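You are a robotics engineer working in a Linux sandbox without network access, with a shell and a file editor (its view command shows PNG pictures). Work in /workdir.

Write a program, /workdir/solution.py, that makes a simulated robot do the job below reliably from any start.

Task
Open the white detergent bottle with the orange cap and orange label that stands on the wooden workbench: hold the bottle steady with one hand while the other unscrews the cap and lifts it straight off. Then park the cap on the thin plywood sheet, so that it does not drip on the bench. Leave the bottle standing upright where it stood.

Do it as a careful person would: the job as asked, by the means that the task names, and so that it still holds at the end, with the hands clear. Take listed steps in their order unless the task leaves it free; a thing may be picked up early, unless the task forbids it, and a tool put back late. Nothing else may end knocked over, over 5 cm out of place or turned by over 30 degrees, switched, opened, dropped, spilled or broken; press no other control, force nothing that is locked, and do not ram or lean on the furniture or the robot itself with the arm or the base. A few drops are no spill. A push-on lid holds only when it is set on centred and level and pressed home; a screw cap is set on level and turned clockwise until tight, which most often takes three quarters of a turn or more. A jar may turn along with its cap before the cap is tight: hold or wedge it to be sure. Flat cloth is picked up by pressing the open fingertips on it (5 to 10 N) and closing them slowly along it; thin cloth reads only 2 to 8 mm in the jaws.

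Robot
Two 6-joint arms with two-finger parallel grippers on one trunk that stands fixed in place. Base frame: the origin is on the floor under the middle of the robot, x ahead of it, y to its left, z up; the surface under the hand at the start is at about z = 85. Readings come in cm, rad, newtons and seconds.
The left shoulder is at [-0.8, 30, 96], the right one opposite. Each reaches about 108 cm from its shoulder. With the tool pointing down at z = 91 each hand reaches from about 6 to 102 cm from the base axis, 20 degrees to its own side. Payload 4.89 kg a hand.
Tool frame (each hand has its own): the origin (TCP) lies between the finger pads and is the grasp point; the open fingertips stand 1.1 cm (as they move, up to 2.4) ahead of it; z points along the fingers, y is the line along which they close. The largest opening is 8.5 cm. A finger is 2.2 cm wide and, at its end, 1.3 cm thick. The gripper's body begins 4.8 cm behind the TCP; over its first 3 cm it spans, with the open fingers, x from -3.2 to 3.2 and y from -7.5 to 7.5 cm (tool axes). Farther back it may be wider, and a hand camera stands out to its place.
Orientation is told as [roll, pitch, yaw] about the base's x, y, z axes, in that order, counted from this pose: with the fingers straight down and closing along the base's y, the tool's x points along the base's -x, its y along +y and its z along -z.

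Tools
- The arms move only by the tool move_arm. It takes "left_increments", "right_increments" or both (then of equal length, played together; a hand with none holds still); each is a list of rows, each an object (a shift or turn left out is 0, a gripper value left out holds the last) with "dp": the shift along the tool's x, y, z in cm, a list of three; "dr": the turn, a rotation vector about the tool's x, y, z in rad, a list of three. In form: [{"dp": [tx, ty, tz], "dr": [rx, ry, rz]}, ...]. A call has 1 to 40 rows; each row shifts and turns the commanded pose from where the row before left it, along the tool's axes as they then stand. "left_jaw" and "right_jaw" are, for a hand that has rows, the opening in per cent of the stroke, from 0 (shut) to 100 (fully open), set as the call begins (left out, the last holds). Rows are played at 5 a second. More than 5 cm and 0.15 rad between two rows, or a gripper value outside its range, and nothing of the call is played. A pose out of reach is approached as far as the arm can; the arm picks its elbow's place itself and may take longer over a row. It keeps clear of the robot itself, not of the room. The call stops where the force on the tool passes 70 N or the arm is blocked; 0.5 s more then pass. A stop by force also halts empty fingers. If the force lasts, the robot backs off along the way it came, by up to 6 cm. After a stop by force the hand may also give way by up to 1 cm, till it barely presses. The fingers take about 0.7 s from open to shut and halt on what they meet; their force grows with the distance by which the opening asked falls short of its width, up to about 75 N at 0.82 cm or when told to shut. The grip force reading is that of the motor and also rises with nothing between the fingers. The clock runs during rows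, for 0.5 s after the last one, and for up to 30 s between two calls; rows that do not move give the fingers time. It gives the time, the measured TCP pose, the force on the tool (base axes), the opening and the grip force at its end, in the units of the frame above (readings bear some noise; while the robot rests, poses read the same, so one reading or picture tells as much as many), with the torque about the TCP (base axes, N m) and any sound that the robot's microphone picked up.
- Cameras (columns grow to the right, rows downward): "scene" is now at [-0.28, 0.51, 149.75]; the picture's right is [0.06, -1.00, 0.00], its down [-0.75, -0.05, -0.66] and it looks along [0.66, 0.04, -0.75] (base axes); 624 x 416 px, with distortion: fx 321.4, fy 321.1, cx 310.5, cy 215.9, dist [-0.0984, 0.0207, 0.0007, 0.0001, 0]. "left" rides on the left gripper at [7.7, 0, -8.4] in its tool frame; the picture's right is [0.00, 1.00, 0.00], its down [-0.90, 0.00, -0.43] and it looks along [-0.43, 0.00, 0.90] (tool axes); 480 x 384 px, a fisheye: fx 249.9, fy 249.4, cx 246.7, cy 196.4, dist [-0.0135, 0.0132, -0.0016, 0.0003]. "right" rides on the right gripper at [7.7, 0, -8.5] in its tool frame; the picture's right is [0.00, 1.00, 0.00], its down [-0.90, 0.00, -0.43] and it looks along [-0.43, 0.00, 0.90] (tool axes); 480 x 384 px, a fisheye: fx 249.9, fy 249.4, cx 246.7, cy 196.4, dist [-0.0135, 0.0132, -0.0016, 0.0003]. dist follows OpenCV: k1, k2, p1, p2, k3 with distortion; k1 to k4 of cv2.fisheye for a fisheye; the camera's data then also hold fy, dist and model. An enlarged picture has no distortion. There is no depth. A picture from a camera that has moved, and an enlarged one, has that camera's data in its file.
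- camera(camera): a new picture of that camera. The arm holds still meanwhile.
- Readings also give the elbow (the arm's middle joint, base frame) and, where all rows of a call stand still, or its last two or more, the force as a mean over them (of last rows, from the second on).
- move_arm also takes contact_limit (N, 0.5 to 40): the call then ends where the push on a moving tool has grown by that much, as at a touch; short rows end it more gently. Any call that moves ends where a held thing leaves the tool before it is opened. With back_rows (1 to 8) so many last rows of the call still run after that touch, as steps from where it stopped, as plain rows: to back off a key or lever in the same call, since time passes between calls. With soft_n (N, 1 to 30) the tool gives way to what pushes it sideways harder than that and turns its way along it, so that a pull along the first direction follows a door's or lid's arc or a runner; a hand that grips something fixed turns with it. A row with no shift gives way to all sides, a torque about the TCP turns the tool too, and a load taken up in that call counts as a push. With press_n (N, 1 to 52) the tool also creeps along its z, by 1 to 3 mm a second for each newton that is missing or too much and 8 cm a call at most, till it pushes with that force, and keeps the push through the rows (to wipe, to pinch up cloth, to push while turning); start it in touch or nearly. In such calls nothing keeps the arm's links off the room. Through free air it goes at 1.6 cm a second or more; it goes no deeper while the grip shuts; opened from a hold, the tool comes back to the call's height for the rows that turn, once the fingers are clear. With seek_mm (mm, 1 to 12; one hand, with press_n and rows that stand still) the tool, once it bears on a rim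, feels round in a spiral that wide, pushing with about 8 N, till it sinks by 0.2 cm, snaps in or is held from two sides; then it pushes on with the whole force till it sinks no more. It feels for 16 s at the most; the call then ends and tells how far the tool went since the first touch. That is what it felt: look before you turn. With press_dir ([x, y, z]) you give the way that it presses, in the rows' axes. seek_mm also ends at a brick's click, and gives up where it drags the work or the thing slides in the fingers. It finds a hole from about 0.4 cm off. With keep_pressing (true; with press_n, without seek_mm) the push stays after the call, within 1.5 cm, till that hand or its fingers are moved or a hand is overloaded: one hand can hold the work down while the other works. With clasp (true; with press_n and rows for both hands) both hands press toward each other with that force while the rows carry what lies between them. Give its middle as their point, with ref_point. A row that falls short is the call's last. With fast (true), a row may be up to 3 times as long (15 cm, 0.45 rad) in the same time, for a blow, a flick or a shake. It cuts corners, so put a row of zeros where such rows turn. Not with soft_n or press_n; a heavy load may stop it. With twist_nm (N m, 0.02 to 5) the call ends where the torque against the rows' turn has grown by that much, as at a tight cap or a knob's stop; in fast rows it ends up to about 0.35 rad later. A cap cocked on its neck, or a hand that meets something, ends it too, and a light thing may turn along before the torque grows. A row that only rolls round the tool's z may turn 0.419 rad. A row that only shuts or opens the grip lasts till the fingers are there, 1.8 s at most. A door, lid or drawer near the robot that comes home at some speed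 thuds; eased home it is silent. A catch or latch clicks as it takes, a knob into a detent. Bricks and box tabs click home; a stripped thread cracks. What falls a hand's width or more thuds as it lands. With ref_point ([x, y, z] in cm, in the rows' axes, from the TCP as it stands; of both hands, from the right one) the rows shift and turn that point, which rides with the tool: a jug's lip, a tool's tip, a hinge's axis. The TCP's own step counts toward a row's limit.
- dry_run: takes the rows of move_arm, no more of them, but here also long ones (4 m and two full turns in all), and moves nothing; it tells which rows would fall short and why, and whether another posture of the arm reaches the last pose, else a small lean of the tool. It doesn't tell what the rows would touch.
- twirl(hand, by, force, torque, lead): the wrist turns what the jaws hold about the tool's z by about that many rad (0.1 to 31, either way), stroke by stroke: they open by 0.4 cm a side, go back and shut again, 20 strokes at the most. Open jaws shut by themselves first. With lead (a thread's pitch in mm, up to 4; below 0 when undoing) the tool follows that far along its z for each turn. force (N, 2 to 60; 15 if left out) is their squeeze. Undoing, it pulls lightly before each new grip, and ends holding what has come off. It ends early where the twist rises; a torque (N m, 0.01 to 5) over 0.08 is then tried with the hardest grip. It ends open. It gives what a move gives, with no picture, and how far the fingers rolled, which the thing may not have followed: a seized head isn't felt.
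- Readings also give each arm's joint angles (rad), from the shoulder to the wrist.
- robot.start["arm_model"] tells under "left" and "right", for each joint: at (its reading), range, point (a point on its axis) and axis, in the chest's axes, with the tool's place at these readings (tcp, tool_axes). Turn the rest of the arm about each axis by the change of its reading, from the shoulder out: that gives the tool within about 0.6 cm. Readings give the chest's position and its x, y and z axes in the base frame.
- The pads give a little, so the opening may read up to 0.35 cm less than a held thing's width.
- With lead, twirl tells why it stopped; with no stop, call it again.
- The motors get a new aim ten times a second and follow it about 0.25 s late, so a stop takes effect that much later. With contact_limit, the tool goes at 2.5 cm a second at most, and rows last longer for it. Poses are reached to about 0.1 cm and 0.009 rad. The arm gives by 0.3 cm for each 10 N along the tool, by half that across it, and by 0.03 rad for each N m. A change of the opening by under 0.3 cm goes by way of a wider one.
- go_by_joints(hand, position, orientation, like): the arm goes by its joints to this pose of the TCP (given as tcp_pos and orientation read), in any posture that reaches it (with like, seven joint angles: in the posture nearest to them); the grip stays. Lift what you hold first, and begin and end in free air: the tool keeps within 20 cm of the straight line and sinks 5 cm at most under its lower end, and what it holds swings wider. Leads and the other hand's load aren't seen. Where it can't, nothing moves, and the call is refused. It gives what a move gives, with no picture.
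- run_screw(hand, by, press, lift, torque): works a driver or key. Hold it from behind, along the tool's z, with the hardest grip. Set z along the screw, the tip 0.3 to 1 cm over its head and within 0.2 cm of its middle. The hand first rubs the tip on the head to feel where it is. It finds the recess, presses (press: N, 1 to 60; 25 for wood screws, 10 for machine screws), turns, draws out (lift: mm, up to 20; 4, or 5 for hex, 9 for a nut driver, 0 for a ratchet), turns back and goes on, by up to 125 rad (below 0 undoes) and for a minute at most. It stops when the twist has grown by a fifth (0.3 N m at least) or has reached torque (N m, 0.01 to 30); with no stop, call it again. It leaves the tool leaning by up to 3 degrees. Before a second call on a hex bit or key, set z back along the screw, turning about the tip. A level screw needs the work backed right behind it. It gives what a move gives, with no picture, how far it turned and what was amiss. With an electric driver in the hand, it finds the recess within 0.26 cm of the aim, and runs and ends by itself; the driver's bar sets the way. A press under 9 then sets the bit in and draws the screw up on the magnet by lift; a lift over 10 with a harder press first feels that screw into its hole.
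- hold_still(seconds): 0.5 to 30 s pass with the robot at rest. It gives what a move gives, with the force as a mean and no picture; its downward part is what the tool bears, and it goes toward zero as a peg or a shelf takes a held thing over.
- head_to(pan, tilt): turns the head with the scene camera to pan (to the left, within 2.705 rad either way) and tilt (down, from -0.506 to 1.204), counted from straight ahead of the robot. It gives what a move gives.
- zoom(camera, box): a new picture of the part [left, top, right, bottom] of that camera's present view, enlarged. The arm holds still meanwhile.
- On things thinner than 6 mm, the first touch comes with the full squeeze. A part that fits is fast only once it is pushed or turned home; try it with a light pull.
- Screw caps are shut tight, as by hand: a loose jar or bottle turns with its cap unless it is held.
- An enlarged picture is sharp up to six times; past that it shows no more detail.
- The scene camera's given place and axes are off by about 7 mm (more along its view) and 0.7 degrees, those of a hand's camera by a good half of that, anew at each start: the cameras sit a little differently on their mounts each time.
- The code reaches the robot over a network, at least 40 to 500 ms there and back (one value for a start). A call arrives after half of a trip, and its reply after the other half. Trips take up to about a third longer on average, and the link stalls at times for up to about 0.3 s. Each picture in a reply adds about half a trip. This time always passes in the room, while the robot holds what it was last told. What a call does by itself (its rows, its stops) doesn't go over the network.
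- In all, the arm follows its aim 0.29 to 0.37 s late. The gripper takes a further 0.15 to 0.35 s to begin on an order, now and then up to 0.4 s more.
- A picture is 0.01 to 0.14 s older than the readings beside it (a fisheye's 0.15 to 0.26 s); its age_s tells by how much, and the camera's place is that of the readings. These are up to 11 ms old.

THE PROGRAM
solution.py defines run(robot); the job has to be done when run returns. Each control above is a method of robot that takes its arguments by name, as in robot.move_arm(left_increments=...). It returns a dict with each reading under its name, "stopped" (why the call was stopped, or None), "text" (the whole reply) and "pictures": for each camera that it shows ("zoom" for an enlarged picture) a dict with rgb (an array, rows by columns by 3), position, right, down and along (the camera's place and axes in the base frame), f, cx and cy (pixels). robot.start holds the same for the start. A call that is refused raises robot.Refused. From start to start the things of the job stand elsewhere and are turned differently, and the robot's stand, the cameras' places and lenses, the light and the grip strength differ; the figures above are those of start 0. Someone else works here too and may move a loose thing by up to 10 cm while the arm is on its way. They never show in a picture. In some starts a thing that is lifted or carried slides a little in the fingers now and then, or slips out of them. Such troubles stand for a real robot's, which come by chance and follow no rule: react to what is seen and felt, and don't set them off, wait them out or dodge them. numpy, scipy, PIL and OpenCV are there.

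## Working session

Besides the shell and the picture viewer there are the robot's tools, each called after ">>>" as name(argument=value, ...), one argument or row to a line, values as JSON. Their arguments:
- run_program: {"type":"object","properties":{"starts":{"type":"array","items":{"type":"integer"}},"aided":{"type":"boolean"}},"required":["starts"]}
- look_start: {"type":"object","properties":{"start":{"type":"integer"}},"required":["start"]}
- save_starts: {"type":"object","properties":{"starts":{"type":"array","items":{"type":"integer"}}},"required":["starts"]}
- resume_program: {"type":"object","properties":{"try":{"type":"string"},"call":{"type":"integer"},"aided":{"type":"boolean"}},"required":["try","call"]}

Start 0 reads:
time_s: 0.0
left_tcp_pos: [37.81, 8.76, 123.24]
left_orientation: [0.0, 0.0, 0.0]
left_force: [0.1, 0.4, 0.1]
left_moment: [-0.01, 0.02, 0.0]
left_finger_gap: 8.51
left_finger_force: 0.1
left_joint angles: [0.511, -0.098, 0.0, 1.433, 1.335, 1.571, 0.511]
left_elbow: [2.03, 43.2, 138.16]
right_tcp_pos: [45.17, -33.17, 127.71]
right_orientation: [0.0, 0.0, 0.0]
right_force: [0.3, 0.3, -0.5]
right_moment: [0.0, 0.0, -0.03]
right_finger_gap: 8.49
right_finger_force: 0.0
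right_joint angles: [-0.119, -0.206, 0.0, 1.403, 1.197, 1.571, -0.119]
right_elbow: [-2.43, -40.29, 137.71]
chest position: [-0.02, -0.01, 96.01]
chest axes: [[1.0, 0.0, 0.0], [0.0, 1.0, 0.0], [0.0, 0.0, 1.0]]
head pan, tilt: [0.061, 0.853]
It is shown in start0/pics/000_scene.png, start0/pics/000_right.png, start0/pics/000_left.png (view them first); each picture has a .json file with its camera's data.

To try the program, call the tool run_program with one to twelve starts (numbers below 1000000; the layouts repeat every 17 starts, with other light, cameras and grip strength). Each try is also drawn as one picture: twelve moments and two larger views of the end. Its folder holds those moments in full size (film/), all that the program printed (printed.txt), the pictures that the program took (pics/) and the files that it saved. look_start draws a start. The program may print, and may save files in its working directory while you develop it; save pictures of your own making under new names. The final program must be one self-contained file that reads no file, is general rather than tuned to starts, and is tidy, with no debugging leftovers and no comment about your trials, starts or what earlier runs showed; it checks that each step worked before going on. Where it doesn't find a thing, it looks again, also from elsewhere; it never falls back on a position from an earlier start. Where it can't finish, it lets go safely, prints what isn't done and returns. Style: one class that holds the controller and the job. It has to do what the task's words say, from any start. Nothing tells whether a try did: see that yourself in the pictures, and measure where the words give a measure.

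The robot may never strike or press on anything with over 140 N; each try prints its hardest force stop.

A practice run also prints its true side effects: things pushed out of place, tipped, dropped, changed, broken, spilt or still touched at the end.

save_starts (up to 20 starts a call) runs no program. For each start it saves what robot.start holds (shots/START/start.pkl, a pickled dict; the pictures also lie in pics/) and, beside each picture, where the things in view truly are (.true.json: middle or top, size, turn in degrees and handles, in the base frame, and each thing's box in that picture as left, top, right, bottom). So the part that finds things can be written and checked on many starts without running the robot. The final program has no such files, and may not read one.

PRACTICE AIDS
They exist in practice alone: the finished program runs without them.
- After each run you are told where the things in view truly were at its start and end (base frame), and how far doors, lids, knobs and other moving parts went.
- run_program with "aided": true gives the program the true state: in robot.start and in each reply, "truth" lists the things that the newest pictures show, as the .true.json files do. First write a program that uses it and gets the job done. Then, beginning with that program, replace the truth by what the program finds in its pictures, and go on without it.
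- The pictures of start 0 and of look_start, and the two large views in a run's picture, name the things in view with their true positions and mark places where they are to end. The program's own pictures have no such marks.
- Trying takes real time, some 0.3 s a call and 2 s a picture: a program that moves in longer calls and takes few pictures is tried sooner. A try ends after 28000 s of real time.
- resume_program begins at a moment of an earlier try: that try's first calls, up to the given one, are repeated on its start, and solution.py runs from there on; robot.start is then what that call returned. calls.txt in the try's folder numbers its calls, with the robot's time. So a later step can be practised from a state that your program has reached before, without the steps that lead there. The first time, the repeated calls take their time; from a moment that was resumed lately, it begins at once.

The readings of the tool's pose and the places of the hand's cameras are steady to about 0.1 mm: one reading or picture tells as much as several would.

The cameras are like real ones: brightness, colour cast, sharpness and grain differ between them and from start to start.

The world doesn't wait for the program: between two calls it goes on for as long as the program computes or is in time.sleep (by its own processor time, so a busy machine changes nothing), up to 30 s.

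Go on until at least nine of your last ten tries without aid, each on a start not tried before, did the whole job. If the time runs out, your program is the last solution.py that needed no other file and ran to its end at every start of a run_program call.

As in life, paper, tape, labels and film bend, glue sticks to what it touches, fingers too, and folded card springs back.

```bash
cd /workdir; ls -laR . | head -50; cat start0/pics/*.json; nproc; python3 --version
```

```text
.:
total 16
drwxr-xr-x  4 agent agent 4096 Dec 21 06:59 .
drwxr-xr-x 22 root  root  4096 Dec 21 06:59 ..
drwxr-xr-x  2 agent agent 4096 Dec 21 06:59 pics
drwxr-xr-x  3 agent agent 4096 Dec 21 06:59 start0

./pics:
total 8
drwxr-xr-x 2 agent agent 4096 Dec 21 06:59 .
drwxr-xr-x 4 agent agent 4096 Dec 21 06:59 ..

./start0:
total 12
drwxr-xr-x 3 agent agent 4096 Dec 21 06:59 .
drwxr-xr-x 4 agent agent 4096 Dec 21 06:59 ..
drwxr-xr-x 2 agent agent 4096 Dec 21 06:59 pics

./start0/pics:
total 812
drwxr-xr-x 2 agent agent   4096 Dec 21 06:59 .
drwxr-xr-x 3 agent agent   4096 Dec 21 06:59 ..
-rw-r--r-- 1 agent agent    269 Jan  1  1970 000_left.json
-rw-r--r-- 1 agent agent 211731 Jan  1  1970 000_left.png
-rw-r--r-- 1 agent agent    271 Jan  1  1970 000_right.json
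-rw-r--r-- 1 agent agent 234625 Jan  1  1970 000_right.png
-rw-r--r-- 1 agent agent    273 Jan  1  1970 000_scene.json
-rw-r--r-- 1 agent agent 359073 Jan  1  1970 000_scene.png
{"position": [30.13, 8.74, 131.62], "right": [-0.0008, 1.0, 0.0006], "down": [0.9023, 0.0005, 0.4312], "along": [0.4312, 0.0008, -0.9023], "f": 249.9, "cx": 246.7, "cy": 196.4, "fy": 249.4, "dist": [-0.0135, 0.0132, -0.0016, 0.0003], "model": "fisheye", "age_s": 0.195}{"position": [37.5, -33.11, 136.11], "right": [-0.0001, 1.0, 0.0009], "down": [0.9023, -0.0002, 0.4311], "along": [0.4311, 0.0008, -0.9023], "f": 249.9, "cx": 246.7, "cy": 196.4, "fy": 249.4, "dist": [-0.0135, 0.0132, -0.0016, 0.0003], "model": "fisheye", "age_s": 0.219}{"position": [-0.28, 0.51, 149.75], "right": [0.0609, -0.9981, 0.0], "down": [-0.7522, -0.0459, -0.6574], "along": [0.6562, 0.0401, -0.7536], "f": 321.4, "cx": 310.5, "cy": 215.9, "fy": 321.1, "dist": [-0.0984, 0.0207, 0.0007, 0.0001, 0], "model": "radial", "age_s": 0.034}2
Python 3.13.15
```

View /workdir/start0/pics/000_scene.png

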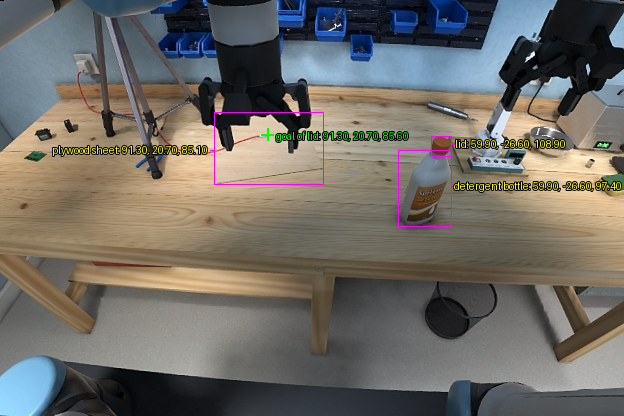

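View /workdir/start0/pics/000_left.png

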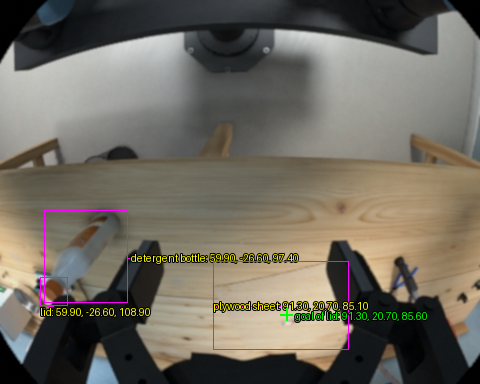

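View /workdir/start0/pics/000_right.png

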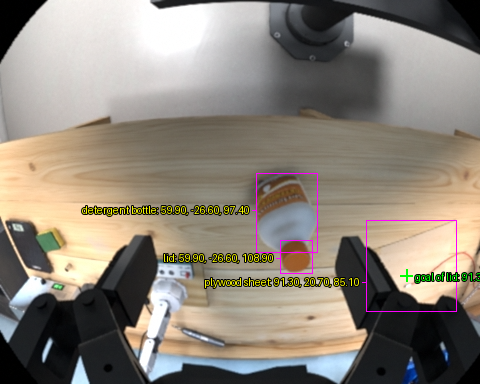

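>>> save_starts(
  starts=[0,1,2,3,4,5,6,7,8,9,10,11,12,13,14,15,16],
)

```text
shots/0: start.pkl, pics/000_scene.true.json, pics/000_right.true.json, pics/000_left.true.json
shots/1: start.pkl, pics/000_scene.true.json, pics/000_right.true.json, pics/000_left.true.json
shots/2: start.pkl, pics/000_scene.true.json, pics/000_right.true.json, pics/000_left.true.json
shots/3: start.pkl, pics/000_scene.true.json, pics/000_right.true.json, pics/000_left.true.json
shots/4: start.pkl, pics/000_scene.true.json, pics/000_right.true.json, pics/000_left.true.json
shots/5: start.pkl, pics/000_scene.true.json, pics/000_right.true.json, pics/000_left.true.json
shots/6: start.pkl, pics/000_scene.true.json, pics/000_right.true.json, pics/000_left.true.json
shots/7: start.pkl, pics/000_scene.true.json, pics/000_right.true.json, pics/000_left.true.json
shots/8: start.pkl, pics/000_scene.true.json, pics/000_right.true.json, pics/000_left.true.json
shots/9: start.pkl, pics/000_scene.true.json, pics/000_right.true.json, pics/000_left.true.json
shots/10: start.pkl, pics/000_scene.true.json, pics/000_right.true.json, pics/000_left.true.json
shots/11: start.pkl, pics/000_scene.true.json, pics/000_right.true.json, pics/000_left.true.json
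shots/12: start.pkl, pics/000_scene.true.json, pics/000_right.true.json, pics/000_left.true.json
shots/13: start.pkl, pics/000_scene.true.json, pics/000_right.true.json, pics/000_left.true.json
shots/14: start.pkl, pics/000_scene.true.json, pics/000_right.true.json, pics/000_left.true.json
shots/15: start.pkl, pics/000_scene.true.json, pics/000_right.true.json, pics/000_left.true.json
shots/16: start.pkl, pics/000_scene.true.json, pics/000_right.true.json, pics/000_left.true.json
```

```bash
cd /workdir; ls -R shots/0; cat shots/0/pics/000_scene.true.json; echo; python3 -c "
import pickle
d=pickle.load(open('shots/0/start.pkl','rb'))
for k,v in d.items():
    if k=='pictures':
        for c,p in v.items(): print(c,{a:(b if a!='rgb' else b.shape) for a,b in p.items()})
    else: print(k,':',v)
"
```

```text
shots/0:
pics
start.pkl

shots/0/pics:
000_left.json
000_left.png
000_left.true.json
000_right.json
000_right.png
000_right.true.json
000_scene.json
000_scene.png
000_scene.true.json
{"time_s": 0.0, "things": [{"name": "detergent bottle", "centre": [59.9, -26.6, 97.4], "size": [10.0, 6.2, 24.8], "yaw": -65.0, "tilt": 0, "foot_top_z": [85.0, 109.8], "box": [398, 150, 451, 226]}, {"name": "lid", "centre": [59.9, -26.6, 108.9], "size": [4.0, 4.0, 2.4], "yaw": -65.0, "tilt": 0, "foot_top_z": [107.7, 110.1], "box": [431, 136, 451, 156]}, {"name": "plywood sheet", "centre": [91.3, 20.7, 85.1], "size": [33.3, 35.4, 0.3], "yaw": -74.0, "tilt": 0, "foot_top_z": [85.0, 85.3], "box": [214, 112, 323, 184]}]}
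stopped : None
text : time_s: 0.0
left_tcp_pos: [37.81, 8.76, 123.24]
left_orientation: [0.0, 0.0, 0.0]
left_force: [0.1, 0.4, 0.1]
left_moment: [-0.01, 0.02, 0.0]
left_finger_gap: 8.51
left_finger_force: 0.1
left_joint angles: [0.511, -0.098, 0.0, 1.433, 1.335, 1.571, 0.511]
left_elbow: [2.03, 43.2, 138.16]
right_tcp_pos: [45.17, -33.17, 127.71]
right_orientation: [0.0, 0.0, 0.0]
right_force: [0.3, 0.3, -0.5]
right_moment: [0.0, 0.0, -0.03]
right_finger_gap: 8.49
right_finger_force: 0.0
right_joint angles: [-0.119, -0.206, 0.0, 1.403, 1.197, 1.571, -0.119]
right_elbow: [-2.43, -40.29, 137.71]
chest position: [-0.02, -0.01, 96.01]
chest axes: [[1.0, 0.0, 0.0], [0.0, 1.0, 0.0], [0.0, 0.0, 1.0]]
head pan, tilt: [0.061, 0.853]
time_s : 0.0
left_tcp_pos : [37.81, 8.76, 123.24]
left_orientation : [0.0, 0.0, 0.0]
left_force : [0.1, 0.4, 0.1]
left_moment : [-0.01, 0.02, 0.0]
left_finger_gap : 8.51
left_finger_force : 0.1
left_joint angles : [0.511, -0.098, 0.0, 1.433, 1.335, 1.571, 0.511]
left_elbow : [2.03, 43.2, 138.16]
right_tcp_pos : [45.17, -33.17, 127.71]
right_orientation : [0.0, 0.0, 0.0]
right_force : [0.3, 0.3, -0.5]
right_moment : [0.0, 0.0, -0.03]
right_finger_gap : 8.49
right_finger_force : 0.0
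right_joint angles : [-0.119, -0.206, 0.0, 1.403, 1.197, 1.571, -0.119]
right_elbow : [-2.43, -40.29, 137.71]
chest position : [-0.02, -0.01, 96.01]
chest axes : [[1.0, 0.0, 0.0], [0.0, 1.0, 0.0], [0.0, 0.0, 1.0]]
head pan, tilt : [0.061, 0.853]
scene {'position': array([ -0.28,   0.51, 149.75]), 'right': array([ 0.0609, -0.9981,  0.    ]), 'down': array([-0.7522, -0.0459, -0.6574]), 'along': array([ 0.6562,  0.0401, -0.7536]), 'f': 321.4, 'cx': 310.5, 'cy': 215.9, 'fy': 321.1, 'dist': array([-0.0984,  0.0207,  0.0007,  0.0001,  0.    ]), 'model': 'radial', 'age_s': 0.034, 'rgb': (416, 624, 3)}
right {'position': array([ 37.5 , -33.11, 136.11]), 'right': array([-1.e-04,  1.e+00,  9.e-04]), 'down': array([ 9.023e-01, -2.000e-04,  4.311e-01]), 'along': array([ 4.311e-01,  8.000e-04, -9.023e-01]), 'f': 249.9, 'cx': 246.7, 'cy': 196.4, 'fy': 249.4, 'dist': array([-0.0135,  0.0132, -0.0016,  0.0003]), 'model': 'fisheye', 'age_s': 0.219, 'rgb': (384, 480, 3)}
left {'position': array([ 30.13,   8.74, 131.62]), 'right': array([-8.e-04,  1.e+00,  6.e-04]), 'down': array([9.023e-01, 5.000e-04, 4.312e-01]), 'along': array([ 4.312e-01,  8.000e-04, -9.023e-01]), 'f': 249.9, 'cx': 246.7, 'cy': 196.4, 'fy': 249.4, 'dist': array([-0.0135,  0.0132, -0.0016,  0.0003]), 'model': 'fisheye', 'age_s': 0.195, 'rgb': (384, 480, 3)}
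arm_model : {'left': {'at': [0.51173, -0.09687, 0.0, 1.43239, 1.33553, 1.5708, 0.51191], 'range': [[-2.96706, 2.96706], [-1.65806, 1.95477], [0.0, 0.0], [0.03491, 2.86234], [-1.15192, 4.76475], [-2.96706, 2.96706], [-3.05433, 3.05433]], 'point': [[6.0, 42.0, 0.0], [-0.76, 29.97, 0.0], [-0.76, 29.97, 0.0], [2.07, 43.4, 42.3], [35.31, 24.73, 51.44], [29.09, 13.66, 51.44], [37.81, 8.76, 41.44]], 'axis': [[0.0, 0.0, -1.0], [0.4897, 0.8719, 0.0], [0.0, 0.0, 0.0], [0.4897, 0.8719, 0.0], [-0.4897, -0.8719, 0.0], [0.8719, -0.4897, 0.0], [0.0, 0.0001, 1.0]], 'slides': [False, False, False, False, False, False, False], 'tcp': [37.81, 8.76, 27.24], 'tool_axes': [[-1.0, 0.0, 0.0], [0.0, 1.0, -0.0001], [0.0, -0.0001, -1.0]]}, 'right': {'at': [-0.11903, -0.20508, 0.0, 1.40255, 1.19782, 1.57045, -0.11868], 'range': [[-2.96706, 2.96706], [-1.65806, 1.95477], [0.0, 0.0], [0.03491, 2.86234], [-1.15192, 4.76475], [-2.96706, 2.96706], [-3.05433, 3.05433]], 'point': [[6.0, -42.0, 0.0], [7.64, -28.3, 0.0], [7.64, -28.3, 0.0], [-2.51, -40.28, 41.61], [33.73, -44.61, 55.9], [35.24, -32.0, 55.9], [45.17, -33.19, 45.91]], 'axis': [[0.0, 0.0, 1.0], [0.1187, 0.9929, 0.0], [0.0, 0.0, 0.0], [0.1187, 0.9929, 0.0], [-0.1187, -0.9929, 0.0], [-0.9929, 0.1187, -0.0003], [0.0003, 0.0003, -1.0]], 'slides': [False, False, False, False, False, False, False], 'tcp': [45.18, -33.18, 31.7], 'tool_axes': [[-1.0, 0.0004, -0.0003], [0.0004, 1.0, 0.0003], [0.0003, 0.0003, -1.0]]}}
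```

```bash
cd /workdir; python3 -c "
import pickle,json
for s in range(17):
    d=pickle.load(open(f'shots/{s}/start.pkl','rb'))
    t=json.load(open(f'shots/{s}/pics/000_scene.true.json'))
    print(s, json.dumps(t))
    print('   ',{k:v for k,v in d.items() if 'tcp_pos' in k or 'orientation' in k or 'head' in k or 'chest pos' in k})
"
```

```text
0 {"time_s": 0.0, "things": [{"name": "detergent bottle", "centre": [59.9, -26.6, 97.4], "size": [10.0, 6.2, 24.8], "yaw": -65.0, "tilt": 0, "foot_top_z": [85.0, 109.8], "box": [398, 150, 451, 226]}, {"name": "lid", "centre": [59.9, -26.6, 108.9], "size": [4.0, 4.0, 2.4], "yaw": -65.0, "tilt": 0, "foot_top_z": [107.7, 110.1], "box": [431, 136, 451, 156]}, {"name": "plywood sheet", "centre": [91.3, 20.7, 85.1], "size": [33.3, 35.4, 0.3], "yaw": -74.0, "tilt": 0, "foot_top_z": [85.0, 85.3], "box": [214, 112, 323, 184]}]}
    {'left_tcp_pos': [37.81, 8.76, 123.24], 'left_orientation': [0.0, 0.0, 0.0], 'right_tcp_pos': [45.17, -33.17, 127.71], 'right_orientation': [0.0, 0.0, 0.0], 'chest position': [-0.02, -0.01, 96.01], 'head pan, tilt': [0.061, 0.853]}
1 {"time_s": 0.0, "things": [{"name": "detergent bottle", "centre": [62.5, -22.2, 97.4], "size": [10.0, 6.2, 24.8], "yaw": 131.0, "tilt": 0, "foot_top_z": [85.0, 109.8], "box": [380, 223, 424, 304]}, {"name": "lid", "centre": [62.5, -22.2, 108.9], "size": [4.0, 4.0, 2.4], "yaw": 131.0, "tilt": 0, "foot_top_z": [107.7, 110.1], "box": [403, 209, 422, 227]}, {"name": "plywood sheet", "centre": [91.3, 10.6, 85.1], "size": [33.3, 35.4, 0.3], "yaw": -74.0, "tilt": 0, "foot_top_z": [85.0, 85.3], "box": [226, 192, 346, 270]}]}
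    {'left_tcp_pos': [45.41, 13.68, 120.9], 'left_orientation': [0.0, 0.0, 0.0], 'right_tcp_pos': [49.43, -39.91, 123.89], 'right_orientation': [-0.002, 0.0, 0.0], 'chest position': [-0.01, -0.01, 96.0], 'head pan, tilt': [0.007, 0.618]}
2 {"time_s": 0.0, "things": [{"name": "detergent bottle", "centre": [72.0, -27.9, 97.4], "size": [10.0, 6.2, 24.8], "yaw": -175.0, "tilt": 0, "foot_top_z": [85.0, 109.8], "box": [346, 227, 373, 292]}, {"name": "lid", "centre": [72.0, -27.9, 108.9], "size": [4.0, 4.0, 2.4], "yaw": -175.0, "tilt": 0, "foot_top_z": [107.7, 110.1], "box": [356, 216, 370, 229]}, {"name": "plywood sheet", "centre": [96.3, 10.6, 85.1], "size": [33.3, 35.4, 0.3], "yaw": -74.0, "tilt": 0, "foot_top_z": [85.0, 85.3], "box": [200, 221, 301, 290]}]}
    {'left_tcp_pos': [37.58, 9.6, 128.76], 'left_orientation': [0.0, 0.0, 0.0], 'right_tcp_pos': [40.72, -24.3, 126.69], 'right_orientation': [0.0, 0.0, 0.0], 'chest position': [-0.01, -0.01, 95.98], 'head pan, tilt': [-0.129, 0.511]}
3 {"time_s": 0.0, "things": [{"name": "detergent bottle", "centre": [64.3, -30.2, 97.4], "size": [10.0, 6.2, 24.8], "yaw": 157.0, "tilt": 0, "foot_top_z": [85.0, 109.8], "box": [440, 241, 482, 324]}, {"name": "lid", "centre": [64.3, -30.2, 108.9], "size": [4.0, 4.0, 2.4], "yaw": 157.0, "tilt": 0, "foot_top_z": [107.7, 110.1], "box": [466, 228, 486, 246]}, {"name": "plywood sheet", "centre": [86.3, 20.7, 85.1], "size": [33.3, 35.4, 0.3], "yaw": -74.0, "tilt": 0, "foot_top_z": [85.0, 85.3], "box": [223, 221, 340, 297]}]}
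    {'left_tcp_pos': [38.54, 4.32, 123.3], 'left_orientation': [0.0, 0.0, 0.0], 'right_tcp_pos': [44.84, -33.62, 125.96], 'right_orientation': [0.0, 0.0, 0.0], 'chest position': [0.0, 0.0, 95.99], 'head pan, tilt': [0.087, 0.553]}
4 {"time_s": 0.0, "things": [{"name": "detergent bottle", "centre": [74.9, -29.4, 97.4], "size": [10.0, 6.2, 24.8], "yaw": 131.0, "tilt": 0, "foot_top_z": [85.0, 109.8], "box": [391, 131, 431, 204]}, {"name": "lid", "centre": [74.9, -29.4, 108.9], "size": [4.0, 4.0, 2.4], "yaw": 131.0, "tilt": 0, "foot_top_z": [107.7, 110.1], "box": [413, 119, 431, 134]}, {"name": "plywood sheet", "centre": [96.3, 15.7, 85.1], "size": [33.3, 35.4, 0.3], "yaw": -74.0, "tilt": 0, "foot_top_z": [85.0, 85.3], "box": [216, 126, 326, 196]}]}
    {'left_tcp_pos': [37.56, 9.78, 128.5], 'left_orientation': [0.0, 0.0, 0.0], 'right_tcp_pos': [36.62, -30.13, 131.05], 'right_orientation': [0.0, 0.0, 0.0], 'chest position': [0.0, -0.0, 96.0], 'head pan, tilt': [-0.007, 0.766]}
5 {"time_s": 0.0, "things": [{"name": "detergent bottle", "centre": [51.1, -11.2, 97.4], "size": [10.0, 6.2, 24.8], "yaw": -46.0, "tilt": 0, "foot_top_z": [85.0, 109.8], "box": [347, 137, 394, 218]}, {"name": "lid", "centre": [51.1, -11.2, 108.9], "size": [4.0, 4.0, 2.4], "yaw": -46.0, "tilt": 0, "foot_top_z": [107.7, 110.1], "box": [371, 120, 392, 142]}, {"name": "plywood sheet", "centre": [91.3, 10.6, 85.1], "size": [33.3, 35.4, 0.3], "yaw": -74.0, "tilt": 0, "foot_top_z": [85.0, 85.3], "box": [238, 77, 357, 151]}]}
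    {'left_tcp_pos': [35.97, 14.61, 132.54], 'left_orientation': [0.0, 0.0, 0.0], 'right_tcp_pos': [43.32, -19.3, 125.83], 'right_orientation': [0.0, 0.0, 0.0], 'chest position': [-0.0, 0.02, 96.0], 'head pan, tilt': [0.058, 0.927]}
6 {"time_s": 0.0, "things": [{"name": "detergent bottle", "centre": [50.1, -30.1, 97.4], "size": [10.0, 6.2, 24.8], "yaw": -156.0, "tilt": 0, "foot_top_z": [85.0, 109.8], "box": [338, 222, 377, 295]}, {"name": "lid", "centre": [50.1, -30.1, 108.9], "size": [4.0, 4.0, 2.4], "yaw": -156.0, "tilt": 0, "foot_top_z": [107.7, 110.1], "box": [354, 207, 372, 225]}, {"name": "plywood sheet", "centre": [86.3, 10.7, 85.1], "size": [33.3, 35.4, 0.3], "yaw": -74.0, "tilt": 0, "foot_top_z": [85.0, 85.3], "box": [145, 206, 268, 285]}]}
    {'left_tcp_pos': [38.79, 0.82, 120.88], 'left_orientation': [0.0, 0.0, 0.0], 'right_tcp_pos': [38.33, -40.9, 126.99], 'right_orientation': [0.0, 0.0, 0.0], 'chest position': [-0.02, 0.01, 96.0], 'head pan, tilt': [-0.283, 0.665]}
7 {"time_s": 0.0, "things": [{"name": "detergent bottle", "centre": [64.9, -32.4, 97.4], "size": [10.0, 6.2, 24.8], "yaw": 90.0, "tilt": 0, "foot_top_z": [85.0, 109.8], "box": [367, 237, 410, 308]}, {"name": "lid", "centre": [64.9, -32.4, 108.9], "size": [4.0, 4.0, 2.4], "yaw": 90.0, "tilt": 0, "foot_top_z": [107.7, 110.1], "box": [387, 224, 403, 240]}, {"name": "plywood sheet", "centre": [91.3, 15.7, 85.1], "size": [33.3, 35.4, 0.3], "yaw": -74.0, "tilt": 0, "foot_top_z": [85.0, 85.3], "box": [171, 223, 286, 309]}]}
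    {'left_tcp_pos': [37.97, 8.04, 129.71], 'left_orientation': [0.0, 0.0, 0.0], 'right_tcp_pos': [35.0, -31.97, 131.71], 'right_orientation': [0.0, 0.0, 0.0], 'chest position': [0.01, -0.01, 96.0], 'head pan, tilt': [-0.152, 0.524]}
8 {"time_s": 0.0, "things": [{"name": "detergent bottle", "centre": [57.0, -22.0, 97.4], "size": [10.0, 6.2, 24.8], "yaw": 146.0, "tilt": 0, "foot_top_z": [85.0, 109.8], "box": [330, 127, 366, 210]}, {"name": "lid", "centre": [57.0, -22.0, 108.9], "size": [4.0, 4.0, 2.4], "yaw": 146.0, "tilt": 0, "foot_top_z": [107.7, 110.1], "box": [345, 111, 364, 131]}, {"name": "plywood sheet", "centre": [96.3, 10.7, 85.1], "size": [33.3, 35.4, 0.3], "yaw": -74.0, "tilt": 0, "foot_top_z": [85.0, 85.3], "box": [157, 85, 287, 170]}]}
    {'left_tcp_pos': [37.43, 10.29, 125.84], 'left_orientation': [0.0, 0.0, 0.0], 'right_tcp_pos': [46.39, -31.47, 126.24], 'right_orientation': [0.0, 0.0, 0.0], 'chest position': [-0.01, 0.0, 96.0], 'head pan, tilt': [-0.164, 0.876]}
9 {"time_s": 0.0, "things": [{"name": "detergent bottle", "centre": [54.2, -18.0, 97.4], "size": [10.0, 6.2, 24.8], "yaw": 22.0, "tilt": 0, "foot_top_z": [85.0, 109.8], "box": [309, 195, 342, 268]}, {"name": "lid", "centre": [54.2, -18.0, 108.9], "size": [4.0, 4.0, 2.4], "yaw": 22.0, "tilt": 0, "foot_top_z": [107.7, 110.1], "box": [317, 180, 334, 198]}, {"name": "plywood sheet", "centre": [91.3, 15.7, 85.1], "size": [33.3, 35.4, 0.3], "yaw": -74.0, "tilt": 0, "foot_top_z": [85.0, 85.3], "box": [157, 161, 269, 242]}]}
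    {'left_tcp_pos': [45.15, 14.5, 120.89], 'left_orientation': [0.0, 0.0, 0.0], 'right_tcp_pos': [33.89, -18.94, 130.27], 'right_orientation': [0.001, 0.0, 0.0], 'chest position': [-0.01, 0.02, 96.01], 'head pan, tilt': [-0.22, 0.735]}
10 {"time_s": 0.0, "things": [{"name": "detergent bottle", "centre": [60.2, -29.5, 97.4], "size": [10.0, 6.2, 24.8], "yaw": 115.0, "tilt": 0, "foot_top_z": [85.0, 109.8], "box": [366, 126, 412, 209]}, {"name": "lid", "centre": [60.2, -29.5, 108.9], "size": [4.0, 4.0, 2.4], "yaw": 115.0, "tilt": 0, "foot_top_z": [107.7, 110.1], "box": [389, 110, 410, 129]}, {"name": "plywood sheet", "centre": [91.3, 20.7, 85.1], "size": [33.3, 35.4, 0.3], "yaw": -74.0, "tilt": 0, "foot_top_z": [85.0, 85.3], "box": [141, 106, 267, 198]}]}
    {'left_tcp_pos': [37.64, 9.45, 123.04], 'left_orientation': [0.0, 0.0, 0.0], 'right_tcp_pos': [45.98, -32.06, 122.94], 'right_orientation': [0.0, 0.0, 0.0], 'chest position': [-0.03, -0.01, 96.0], 'head pan, tilt': [-0.138, 0.845]}
11 {"time_s": 0.0, "things": [{"name": "detergent bottle", "centre": [55.3, -5.0, 97.4], "size": [10.0, 6.2, 24.8], "yaw": 166.0, "tilt": 0, "foot_top_z": [85.0, 109.8], "box": [284, 222, 310, 293]}, {"name": "lid", "centre": [55.3, -5.0, 108.9], "size": [4.0, 4.0, 2.4], "yaw": 166.0, "tilt": 0, "foot_top_z": [107.7, 110.1], "box": [288, 207, 304, 225]}, {"name": "plywood sheet", "centre": [96.3, 10.7, 85.1], "size": [33.3, 35.4, 0.3], "yaw": -74.0, "tilt": 0, "foot_top_z": [85.0, 85.3], "box": [203, 176, 305, 243]}]}
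    {'left_tcp_pos': [35.43, 15.84, 128.53], 'left_orientation': [0.0, 0.0, 0.0], 'right_tcp_pos': [50.61, -24.08, 123.16], 'right_orientation': [0.0, 0.0, 0.0], 'chest position': [0.0, 0.0, 95.99], 'head pan, tilt': [-0.131, 0.667]}
12 {"time_s": 0.0, "things": [{"name": "detergent bottle", "centre": [56.5, 3.1, 97.4], "size": [10.0, 6.2, 24.8], "yaw": -164.0, "tilt": 0, "foot_top_z": [85.0, 109.8], "box": [359, 206, 398, 298]}, {"name": "lid", "centre": [56.5, 3.1, 108.9], "size": [4.0, 4.0, 2.4], "yaw": -164.0, "tilt": 0, "foot_top_z": [107.7, 110.1], "box": [375, 188, 398, 210]}, {"name": "plywood sheet", "centre": [86.3, 15.6, 85.1], "size": [33.3, 35.4, 0.3], "yaw": -74.0, "tilt": 0, "foot_top_z": [85.0, 85.3], "box": [286, 162, 414, 239]}]}
    {'left_tcp_pos': [48.05, 28.85, 123.73], 'left_orientation': [0.0, 0.0, 0.0], 'right_tcp_pos': [44.18, -17.21, 124.71], 'right_orientation': [0.0, 0.0, 0.0], 'chest position': [-0.02, 0.01, 95.99], 'head pan, tilt': [0.279, 0.716]}
13 {"time_s": 0.0, "things": [{"name": "detergent bottle", "centre": [74.5, -32.7, 97.4], "size": [10.0, 6.2, 24.8], "yaw": -81.0, "tilt": 0, "foot_top_z": [85.0, 109.8], "box": [403, 248, 450, 328]}, {"name": "lid", "centre": [74.5, -32.7, 108.9], "size": [4.0, 4.0, 2.4], "yaw": -81.0, "tilt": 0, "foot_top_z": [107.7, 110.1], "box": [427, 234, 445, 251]}, {"name": "plywood sheet", "centre": [96.3, 15.6, 85.1], "size": [33.3, 35.4, 0.3], "yaw": -74.0, "tilt": 0, "foot_top_z": [85.0, 85.3], "box": [190, 245, 308, 325]}]}
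    {'left_tcp_pos': [38.72, 2.6, 120.91], 'left_orientation': [0.0, 0.0, 0.0], 'right_tcp_pos': [44.45, -40.71, 126.71], 'right_orientation': [-0.002, 0.0, 0.0], 'chest position': [-0.01, 0.01, 96.0], 'head pan, tilt': [-0.033, 0.468]}
14 {"time_s": 0.0, "things": [{"name": "detergent bottle", "centre": [51.9, -46.1, 97.4], "size": [10.0, 6.2, 24.8], "yaw": 161.0, "tilt": 0, "foot_top_z": [85.0, 109.8], "box": [377, 222, 408, 290]}, {"name": "lid", "centre": [51.9, -46.1, 108.9], "size": [4.0, 4.0, 2.4], "yaw": 161.0, "tilt": 0, "foot_top_z": [107.7, 110.1], "box": [394, 211, 409, 226]}, {"name": "plywood sheet", "centre": [91.3, 10.6, 85.1], "size": [33.3, 35.4, 0.3], "yaw": -74.0, "tilt": 0, "foot_top_z": [85.0, 85.3], "box": [152, 215, 263, 286]}]}
    {'left_tcp_pos': [38.79, -1.09, 120.9], 'left_orientation': [0.0, 0.0, 0.0], 'right_tcp_pos': [31.48, -46.4, 129.49], 'right_orientation': [-0.002, 0.0, 0.0], 'chest position': [-0.0, -0.01, 96.01], 'head pan, tilt': [-0.311, 0.599]}
15 {"time_s": 0.0, "things": [{"name": "detergent bottle", "centre": [61.5, -21.4, 97.4], "size": [10.0, 6.2, 24.8], "yaw": -55.0, "tilt": 0, "foot_top_z": [85.0, 109.8], "box": [353, 233, 391, 308]}, {"name": "lid", "centre": [61.5, -21.4, 108.9], "size": [4.0, 4.0, 2.4], "yaw": -55.0, "tilt": 0, "foot_top_z": [107.7, 110.1], "box": [370, 220, 387, 236]}, {"name": "plywood sheet", "centre": [86.3, 15.6, 85.1], "size": [33.3, 35.4, 0.3], "yaw": -74.0, "tilt": 0, "foot_top_z": [85.0, 85.3], "box": [192, 213, 309, 298]}]}
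    {'left_tcp_pos': [38.12, 7.29, 126.14], 'left_orientation': [0.0, 0.0, 0.0], 'right_tcp_pos': [40.57, -24.53, 127.01], 'right_orientation': [0.0, 0.0, 0.0], 'chest position': [-0.01, 0.0, 96.0], 'head pan, tilt': [-0.077, 0.567]}
16 {"time_s": 0.0, "things": [{"name": "detergent bottle", "centre": [49.7, -27.1, 97.4], "size": [10.0, 6.2, 24.8], "yaw": -173.0, "tilt": 0, "foot_top_z": [85.0, 109.8], "box": [361, 128, 408, 223]}, {"name": "lid", "centre": [49.7, -27.1, 108.9], "size": [4.0, 4.0, 2.4], "yaw": -173.0, "tilt": 0, "foot_top_z": [107.7, 110.1], "box": [382, 109, 406, 133]}, {"name": "plywood sheet", "centre": [91.3, 15.7, 85.1], "size": [33.3, 35.4, 0.3], "yaw": -74.0, "tilt": 0, "foot_top_z": [85.0, 85.3], "box": [119, 81, 265, 187]}]}
    {'left_tcp_pos': [38.24, 6.74, 126.95], 'left_orientation': [0.0, 0.0, 0.0], 'right_tcp_pos': [40.96, -38.27, 129.92], 'right_orientation': [0.0, -0.002, -0.002], 'chest position': [-0.02, -0.0, 96.02], 'head pan, tilt': [-0.208, 0.887]}
```

```bash
cd /workdir; mkdir -p dev; cat > dev/mont.py <<'E'
import sys,pickle,numpy as np,cv2
def mont(imgs,cols):
    h=max(i.shape[0] for i in imgs);w=max(i.shape[1] for i in imgs)
    rows=(len(imgs)+cols-1)//cols
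    M=np.zeros((rows*h,cols*w,3),np.uint8)
    for k,i in enumerate(imgs):
        M[k//cols*h:k//cols*h+i.shape[0],k%cols*w:k%cols*w+i.shape[1]]=i
    return M
if __name__=='__main__':
    for n,ss in enumerate([range(0,9),range(9,17)]):
        ims=[]
        for s in ss:
            d=pickle.load(open(f'shots/{s}/start.pkl','rb'))
            i=d['pictures']['scene']['rgb'][:,:,::-1].copy()
            cv2.putText(i,str(s),(5,400),0,1,(0,255,0),2)
            ims.append(i)
        cv2.imwrite(f'dev/scene{n}.png',mont(ims,3))
E
python3 dev/mont.py
```

```text
(no output)
```

View /workdir/dev/scene0.png

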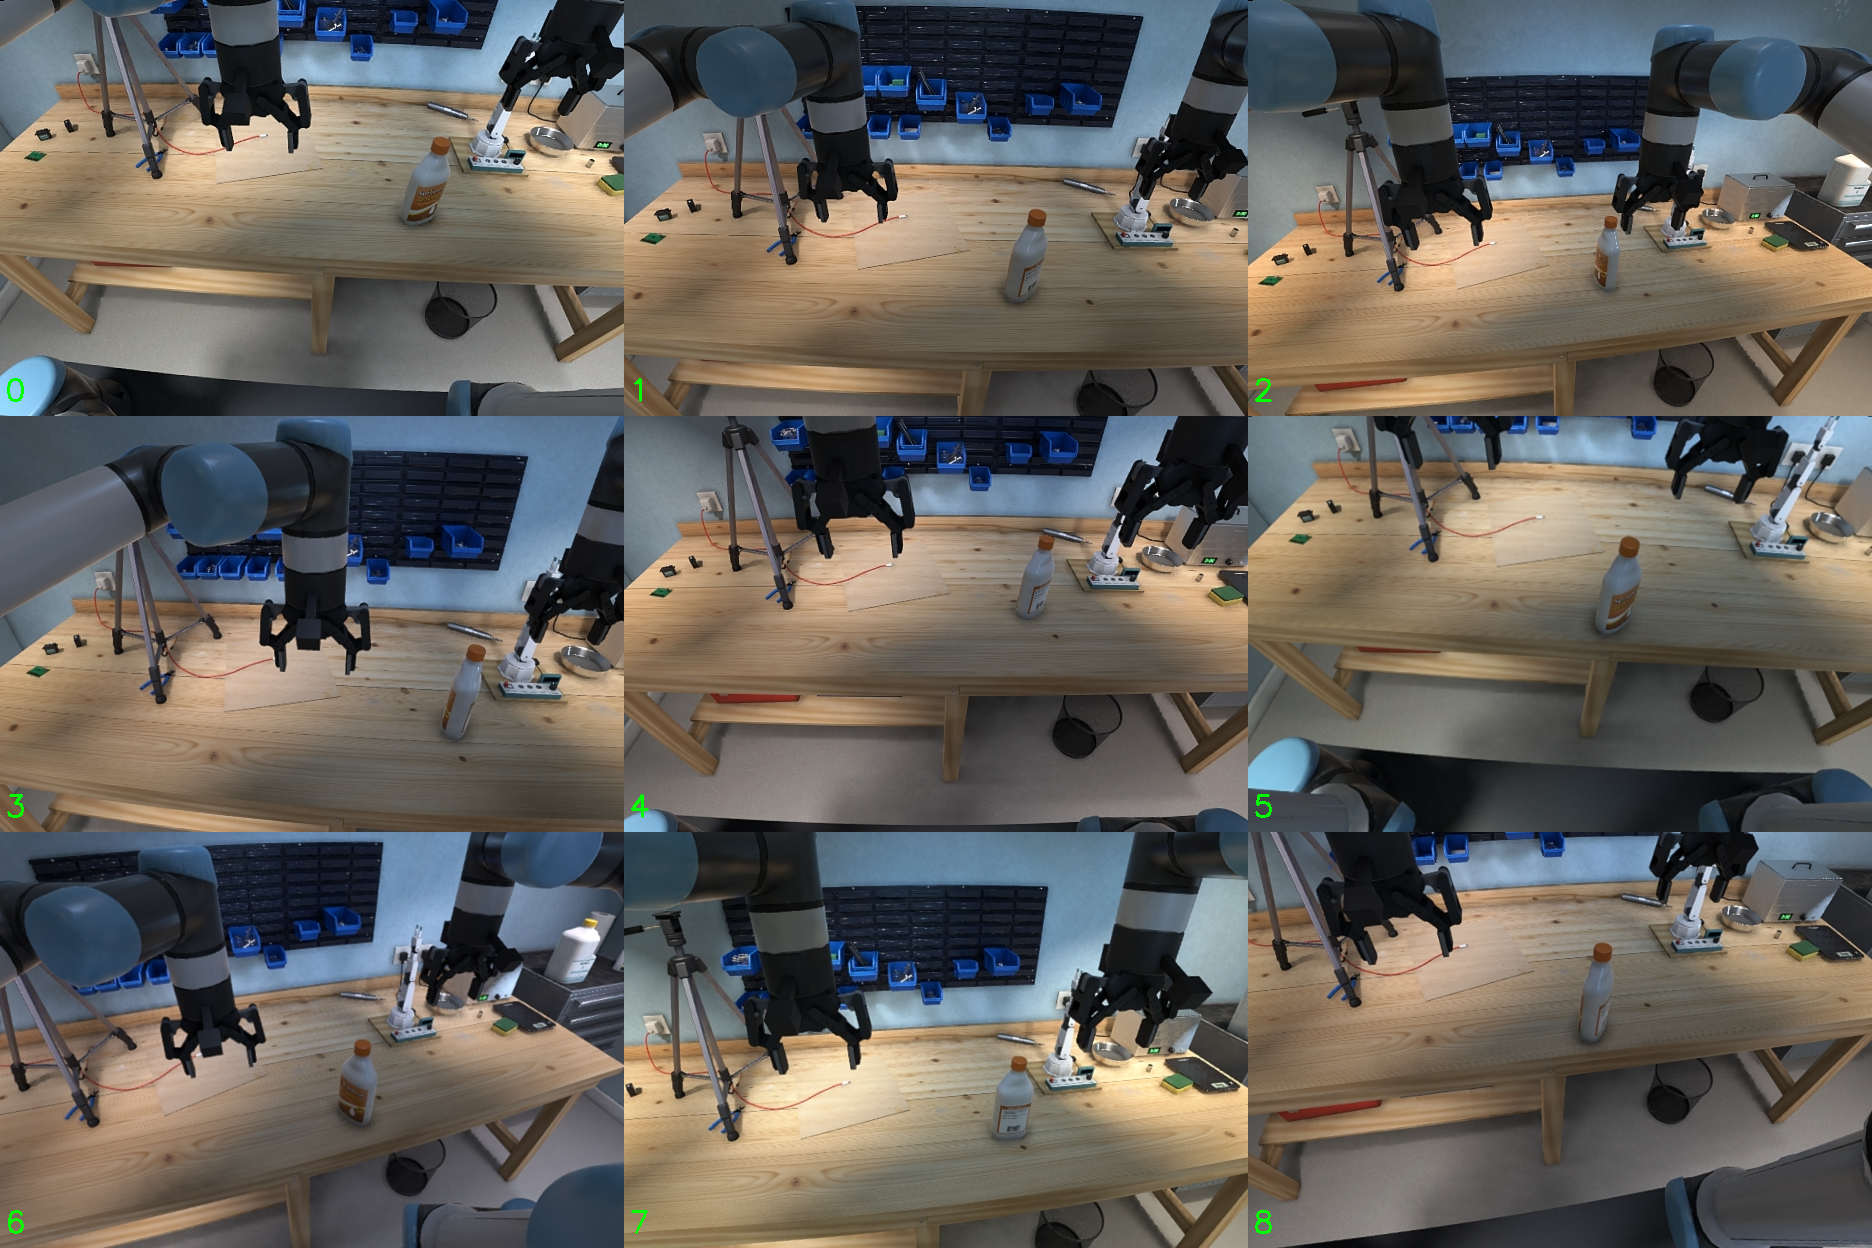

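View /workdir/dev/scene1.png

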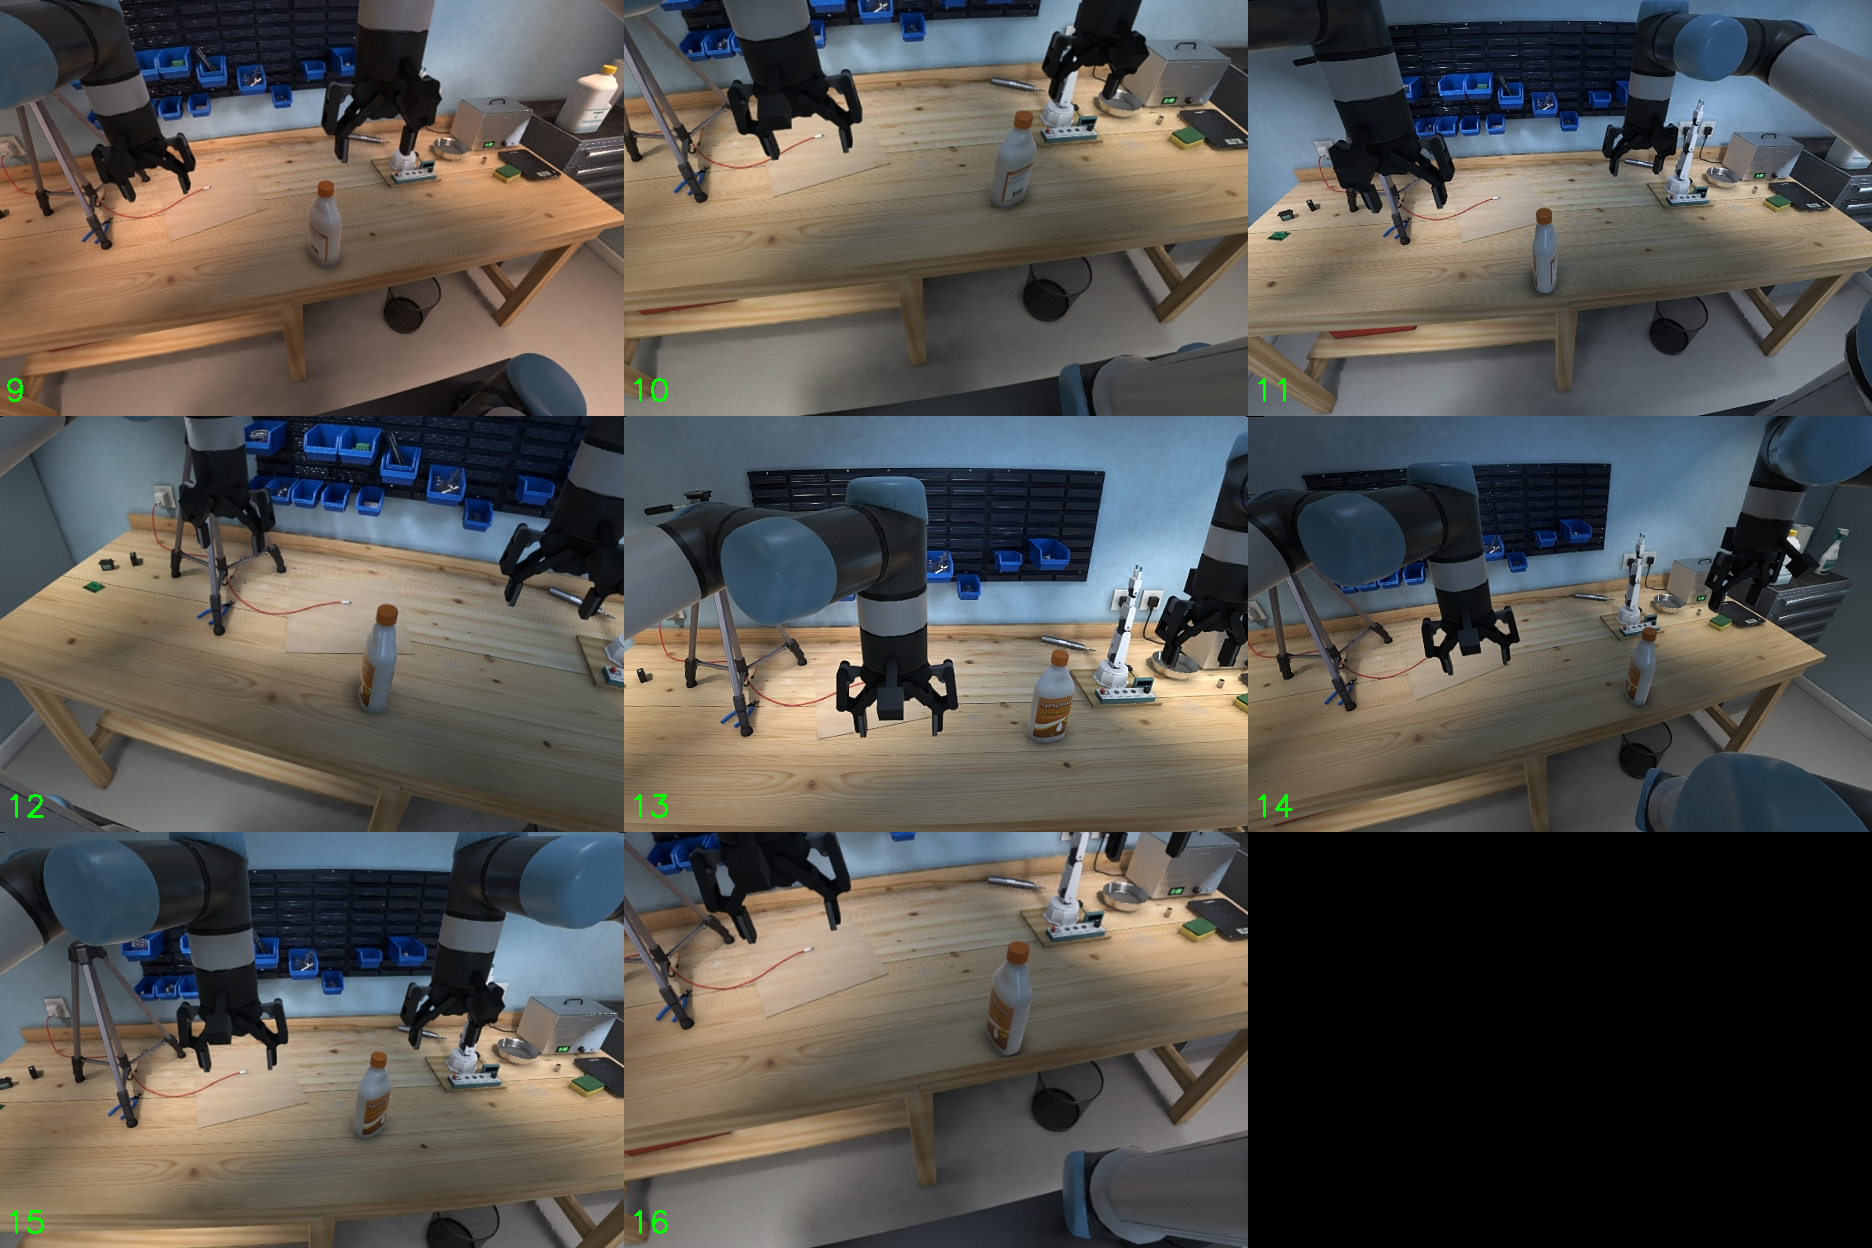

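```bash
cd /workdir; cat > dev/base.py <<'E'
import pickle
import numpy as np
from scipy.spatial.transform import Rotation as Rot

DOWN = np.diag([-1.0, 1.0, -1.0])

class Dev:
    def __init__(s, robot):
        s.r = robot; s.last = robot.start; s.shots = []
    def call(s, name, **kw):
        rep = getattr(s.r, name)(**kw)
        if 'left_tcp_pos' in rep: s.last = rep
        return rep
    def pose(s, h):
        return np.array(s.last[h+'_tcp_pos'], float), Rot.from_euler('xyz', s.last[h+'_orientation']).as_matrix() @ DOWN
    def rows(s, h, p1, R1, step=4.0, turn=0.13):
        p0, R0 = s.pose(h)
        rv = Rot.from_matrix(R0.T @ R1).as_rotvec()
        n = max(1, int(np.ceil(max(np.linalg.norm(p1-p0)/step, np.linalg.norm(rv)/turn))))
        out = []; R = R0
        for k in range(n):
            out.append({'dp': (R.T @ (p1-p0)/n).tolist(), 'dr': (rv/n).tolist()})
            R = R @ Rot.from_rotvec(rv/n).as_matrix()
        return out
    def move(s, h, p, R=None, step=4.0, jaw=None, **kw):
        R = s.pose(h)[1] if R is None else R
        rows = s.rows(h, np.array(p, float), R, step)
        if jaw is not None: kw[h+'_jaw'] = jaw
        for i in range(0, len(rows), 40):
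            rep = s.call('move_arm', **{h+'_increments': rows[i:i+40]}, **kw)
        s.show(h, rep)
        return rep
    def show(s, h, rep):
        print(h, 't', rep['time_s'], rep[h+'_tcp_pos'], rep[h+'_orientation'], 'F', rep[h+'_force'], 'M', rep[h+'_moment'], 'gap', rep[h+'_finger_gap'], rep[h+'_finger_force'], 'q', rep[h+'_joint angles'], 'stop', rep['stopped'], 'pics', list(rep.get('pictures', {})))
    def snap(s, cam, box=None, tag=''):
        rep = s.call('camera', camera=cam) if box is None else s.call('zoom', camera=cam, box=[int(b) for b in box])
        p = rep['pictures'][cam if box is None else 'zoom']
        s.shots.append(dict(p, tag=tag, cam=cam, box=box, read={k: v for k, v in s.last.items() if k not in ('pictures', 'text')}, truth=rep.get('truth')))
        return p
    def save(s):
        pickle.dump(s.shots, open('shots.pkl', 'wb'))

def frame(heading, pitch):
    """tool z along heading, pitched down by pitch (pi/2: straight down); camera (tool x) up / behind"""
    z = np.array([np.cos(heading)*np.cos(pitch), np.sin(heading)*np.cos(pitch), -np.sin(pitch)])
    x = np.array([np.cos(heading)*np.sin(pitch), np.sin(heading)*np.sin(pitch), np.cos(pitch)])
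    return np.column_stack([x, np.cross(z, x), z])
def down(yaw):
    return Rot.from_euler('z', yaw).as_matrix() @ DOWN
E
cat dev/base.py > solution.py; cat >> solution.py <<'E'

def run(robot):
    import os
    print(os.getcwd())
    d = Dev(robot)
    print(robot.start['truth'])
    T = {t['name']: t for t in robot.start['truth']} if isinstance(robot.start['truth'], list) else robot.start['truth']
    rep = d.move('left', [30, 45, 125]); print(rep['text'], rep.keys())
    rep = d.move('right', [30, -50, 128])
    d.snap('scene')
    d.snap('scene', [370,125,480,235]); print({k:(v if k!='rgb' else v.shape) for k,v in d.shots[-1].items() if k!='read'})
    d.snap('scene', [180,90,360,210])
    rep = d.call('head_to', pan=0.2, tilt=0.62); print(rep['text'], list(rep['pictures']))
    d.snap('scene')
    d.snap('scene', [208,139,416,277])
    c = np.array(T['lid']['centre'])
    d.move('right', c+[0,0,14], down(0)); d.snap('right')
    d.snap('right', [140,90,340,250]); print({k:(v if k!='rgb' else v.shape) for k,v in d.shots[-1].items() if k!='read'})
    d.move('right', c+[7.7,0,8], down(0)); d.snap('right')
    d.move('right', c+[0,0,6], down(0)); d.snap('right')
    d.move('right', c+[0,0,6], down(1.5)); d.snap('right')
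    d.move('right', c+[0,0,16], down(0))
    d.move('left', [75,18,112], down(0)); d.snap('left')
    d.move('left', [82,18,100], down(0)); d.snap('left')
    d.save()
E
```

```text
(no output)
```

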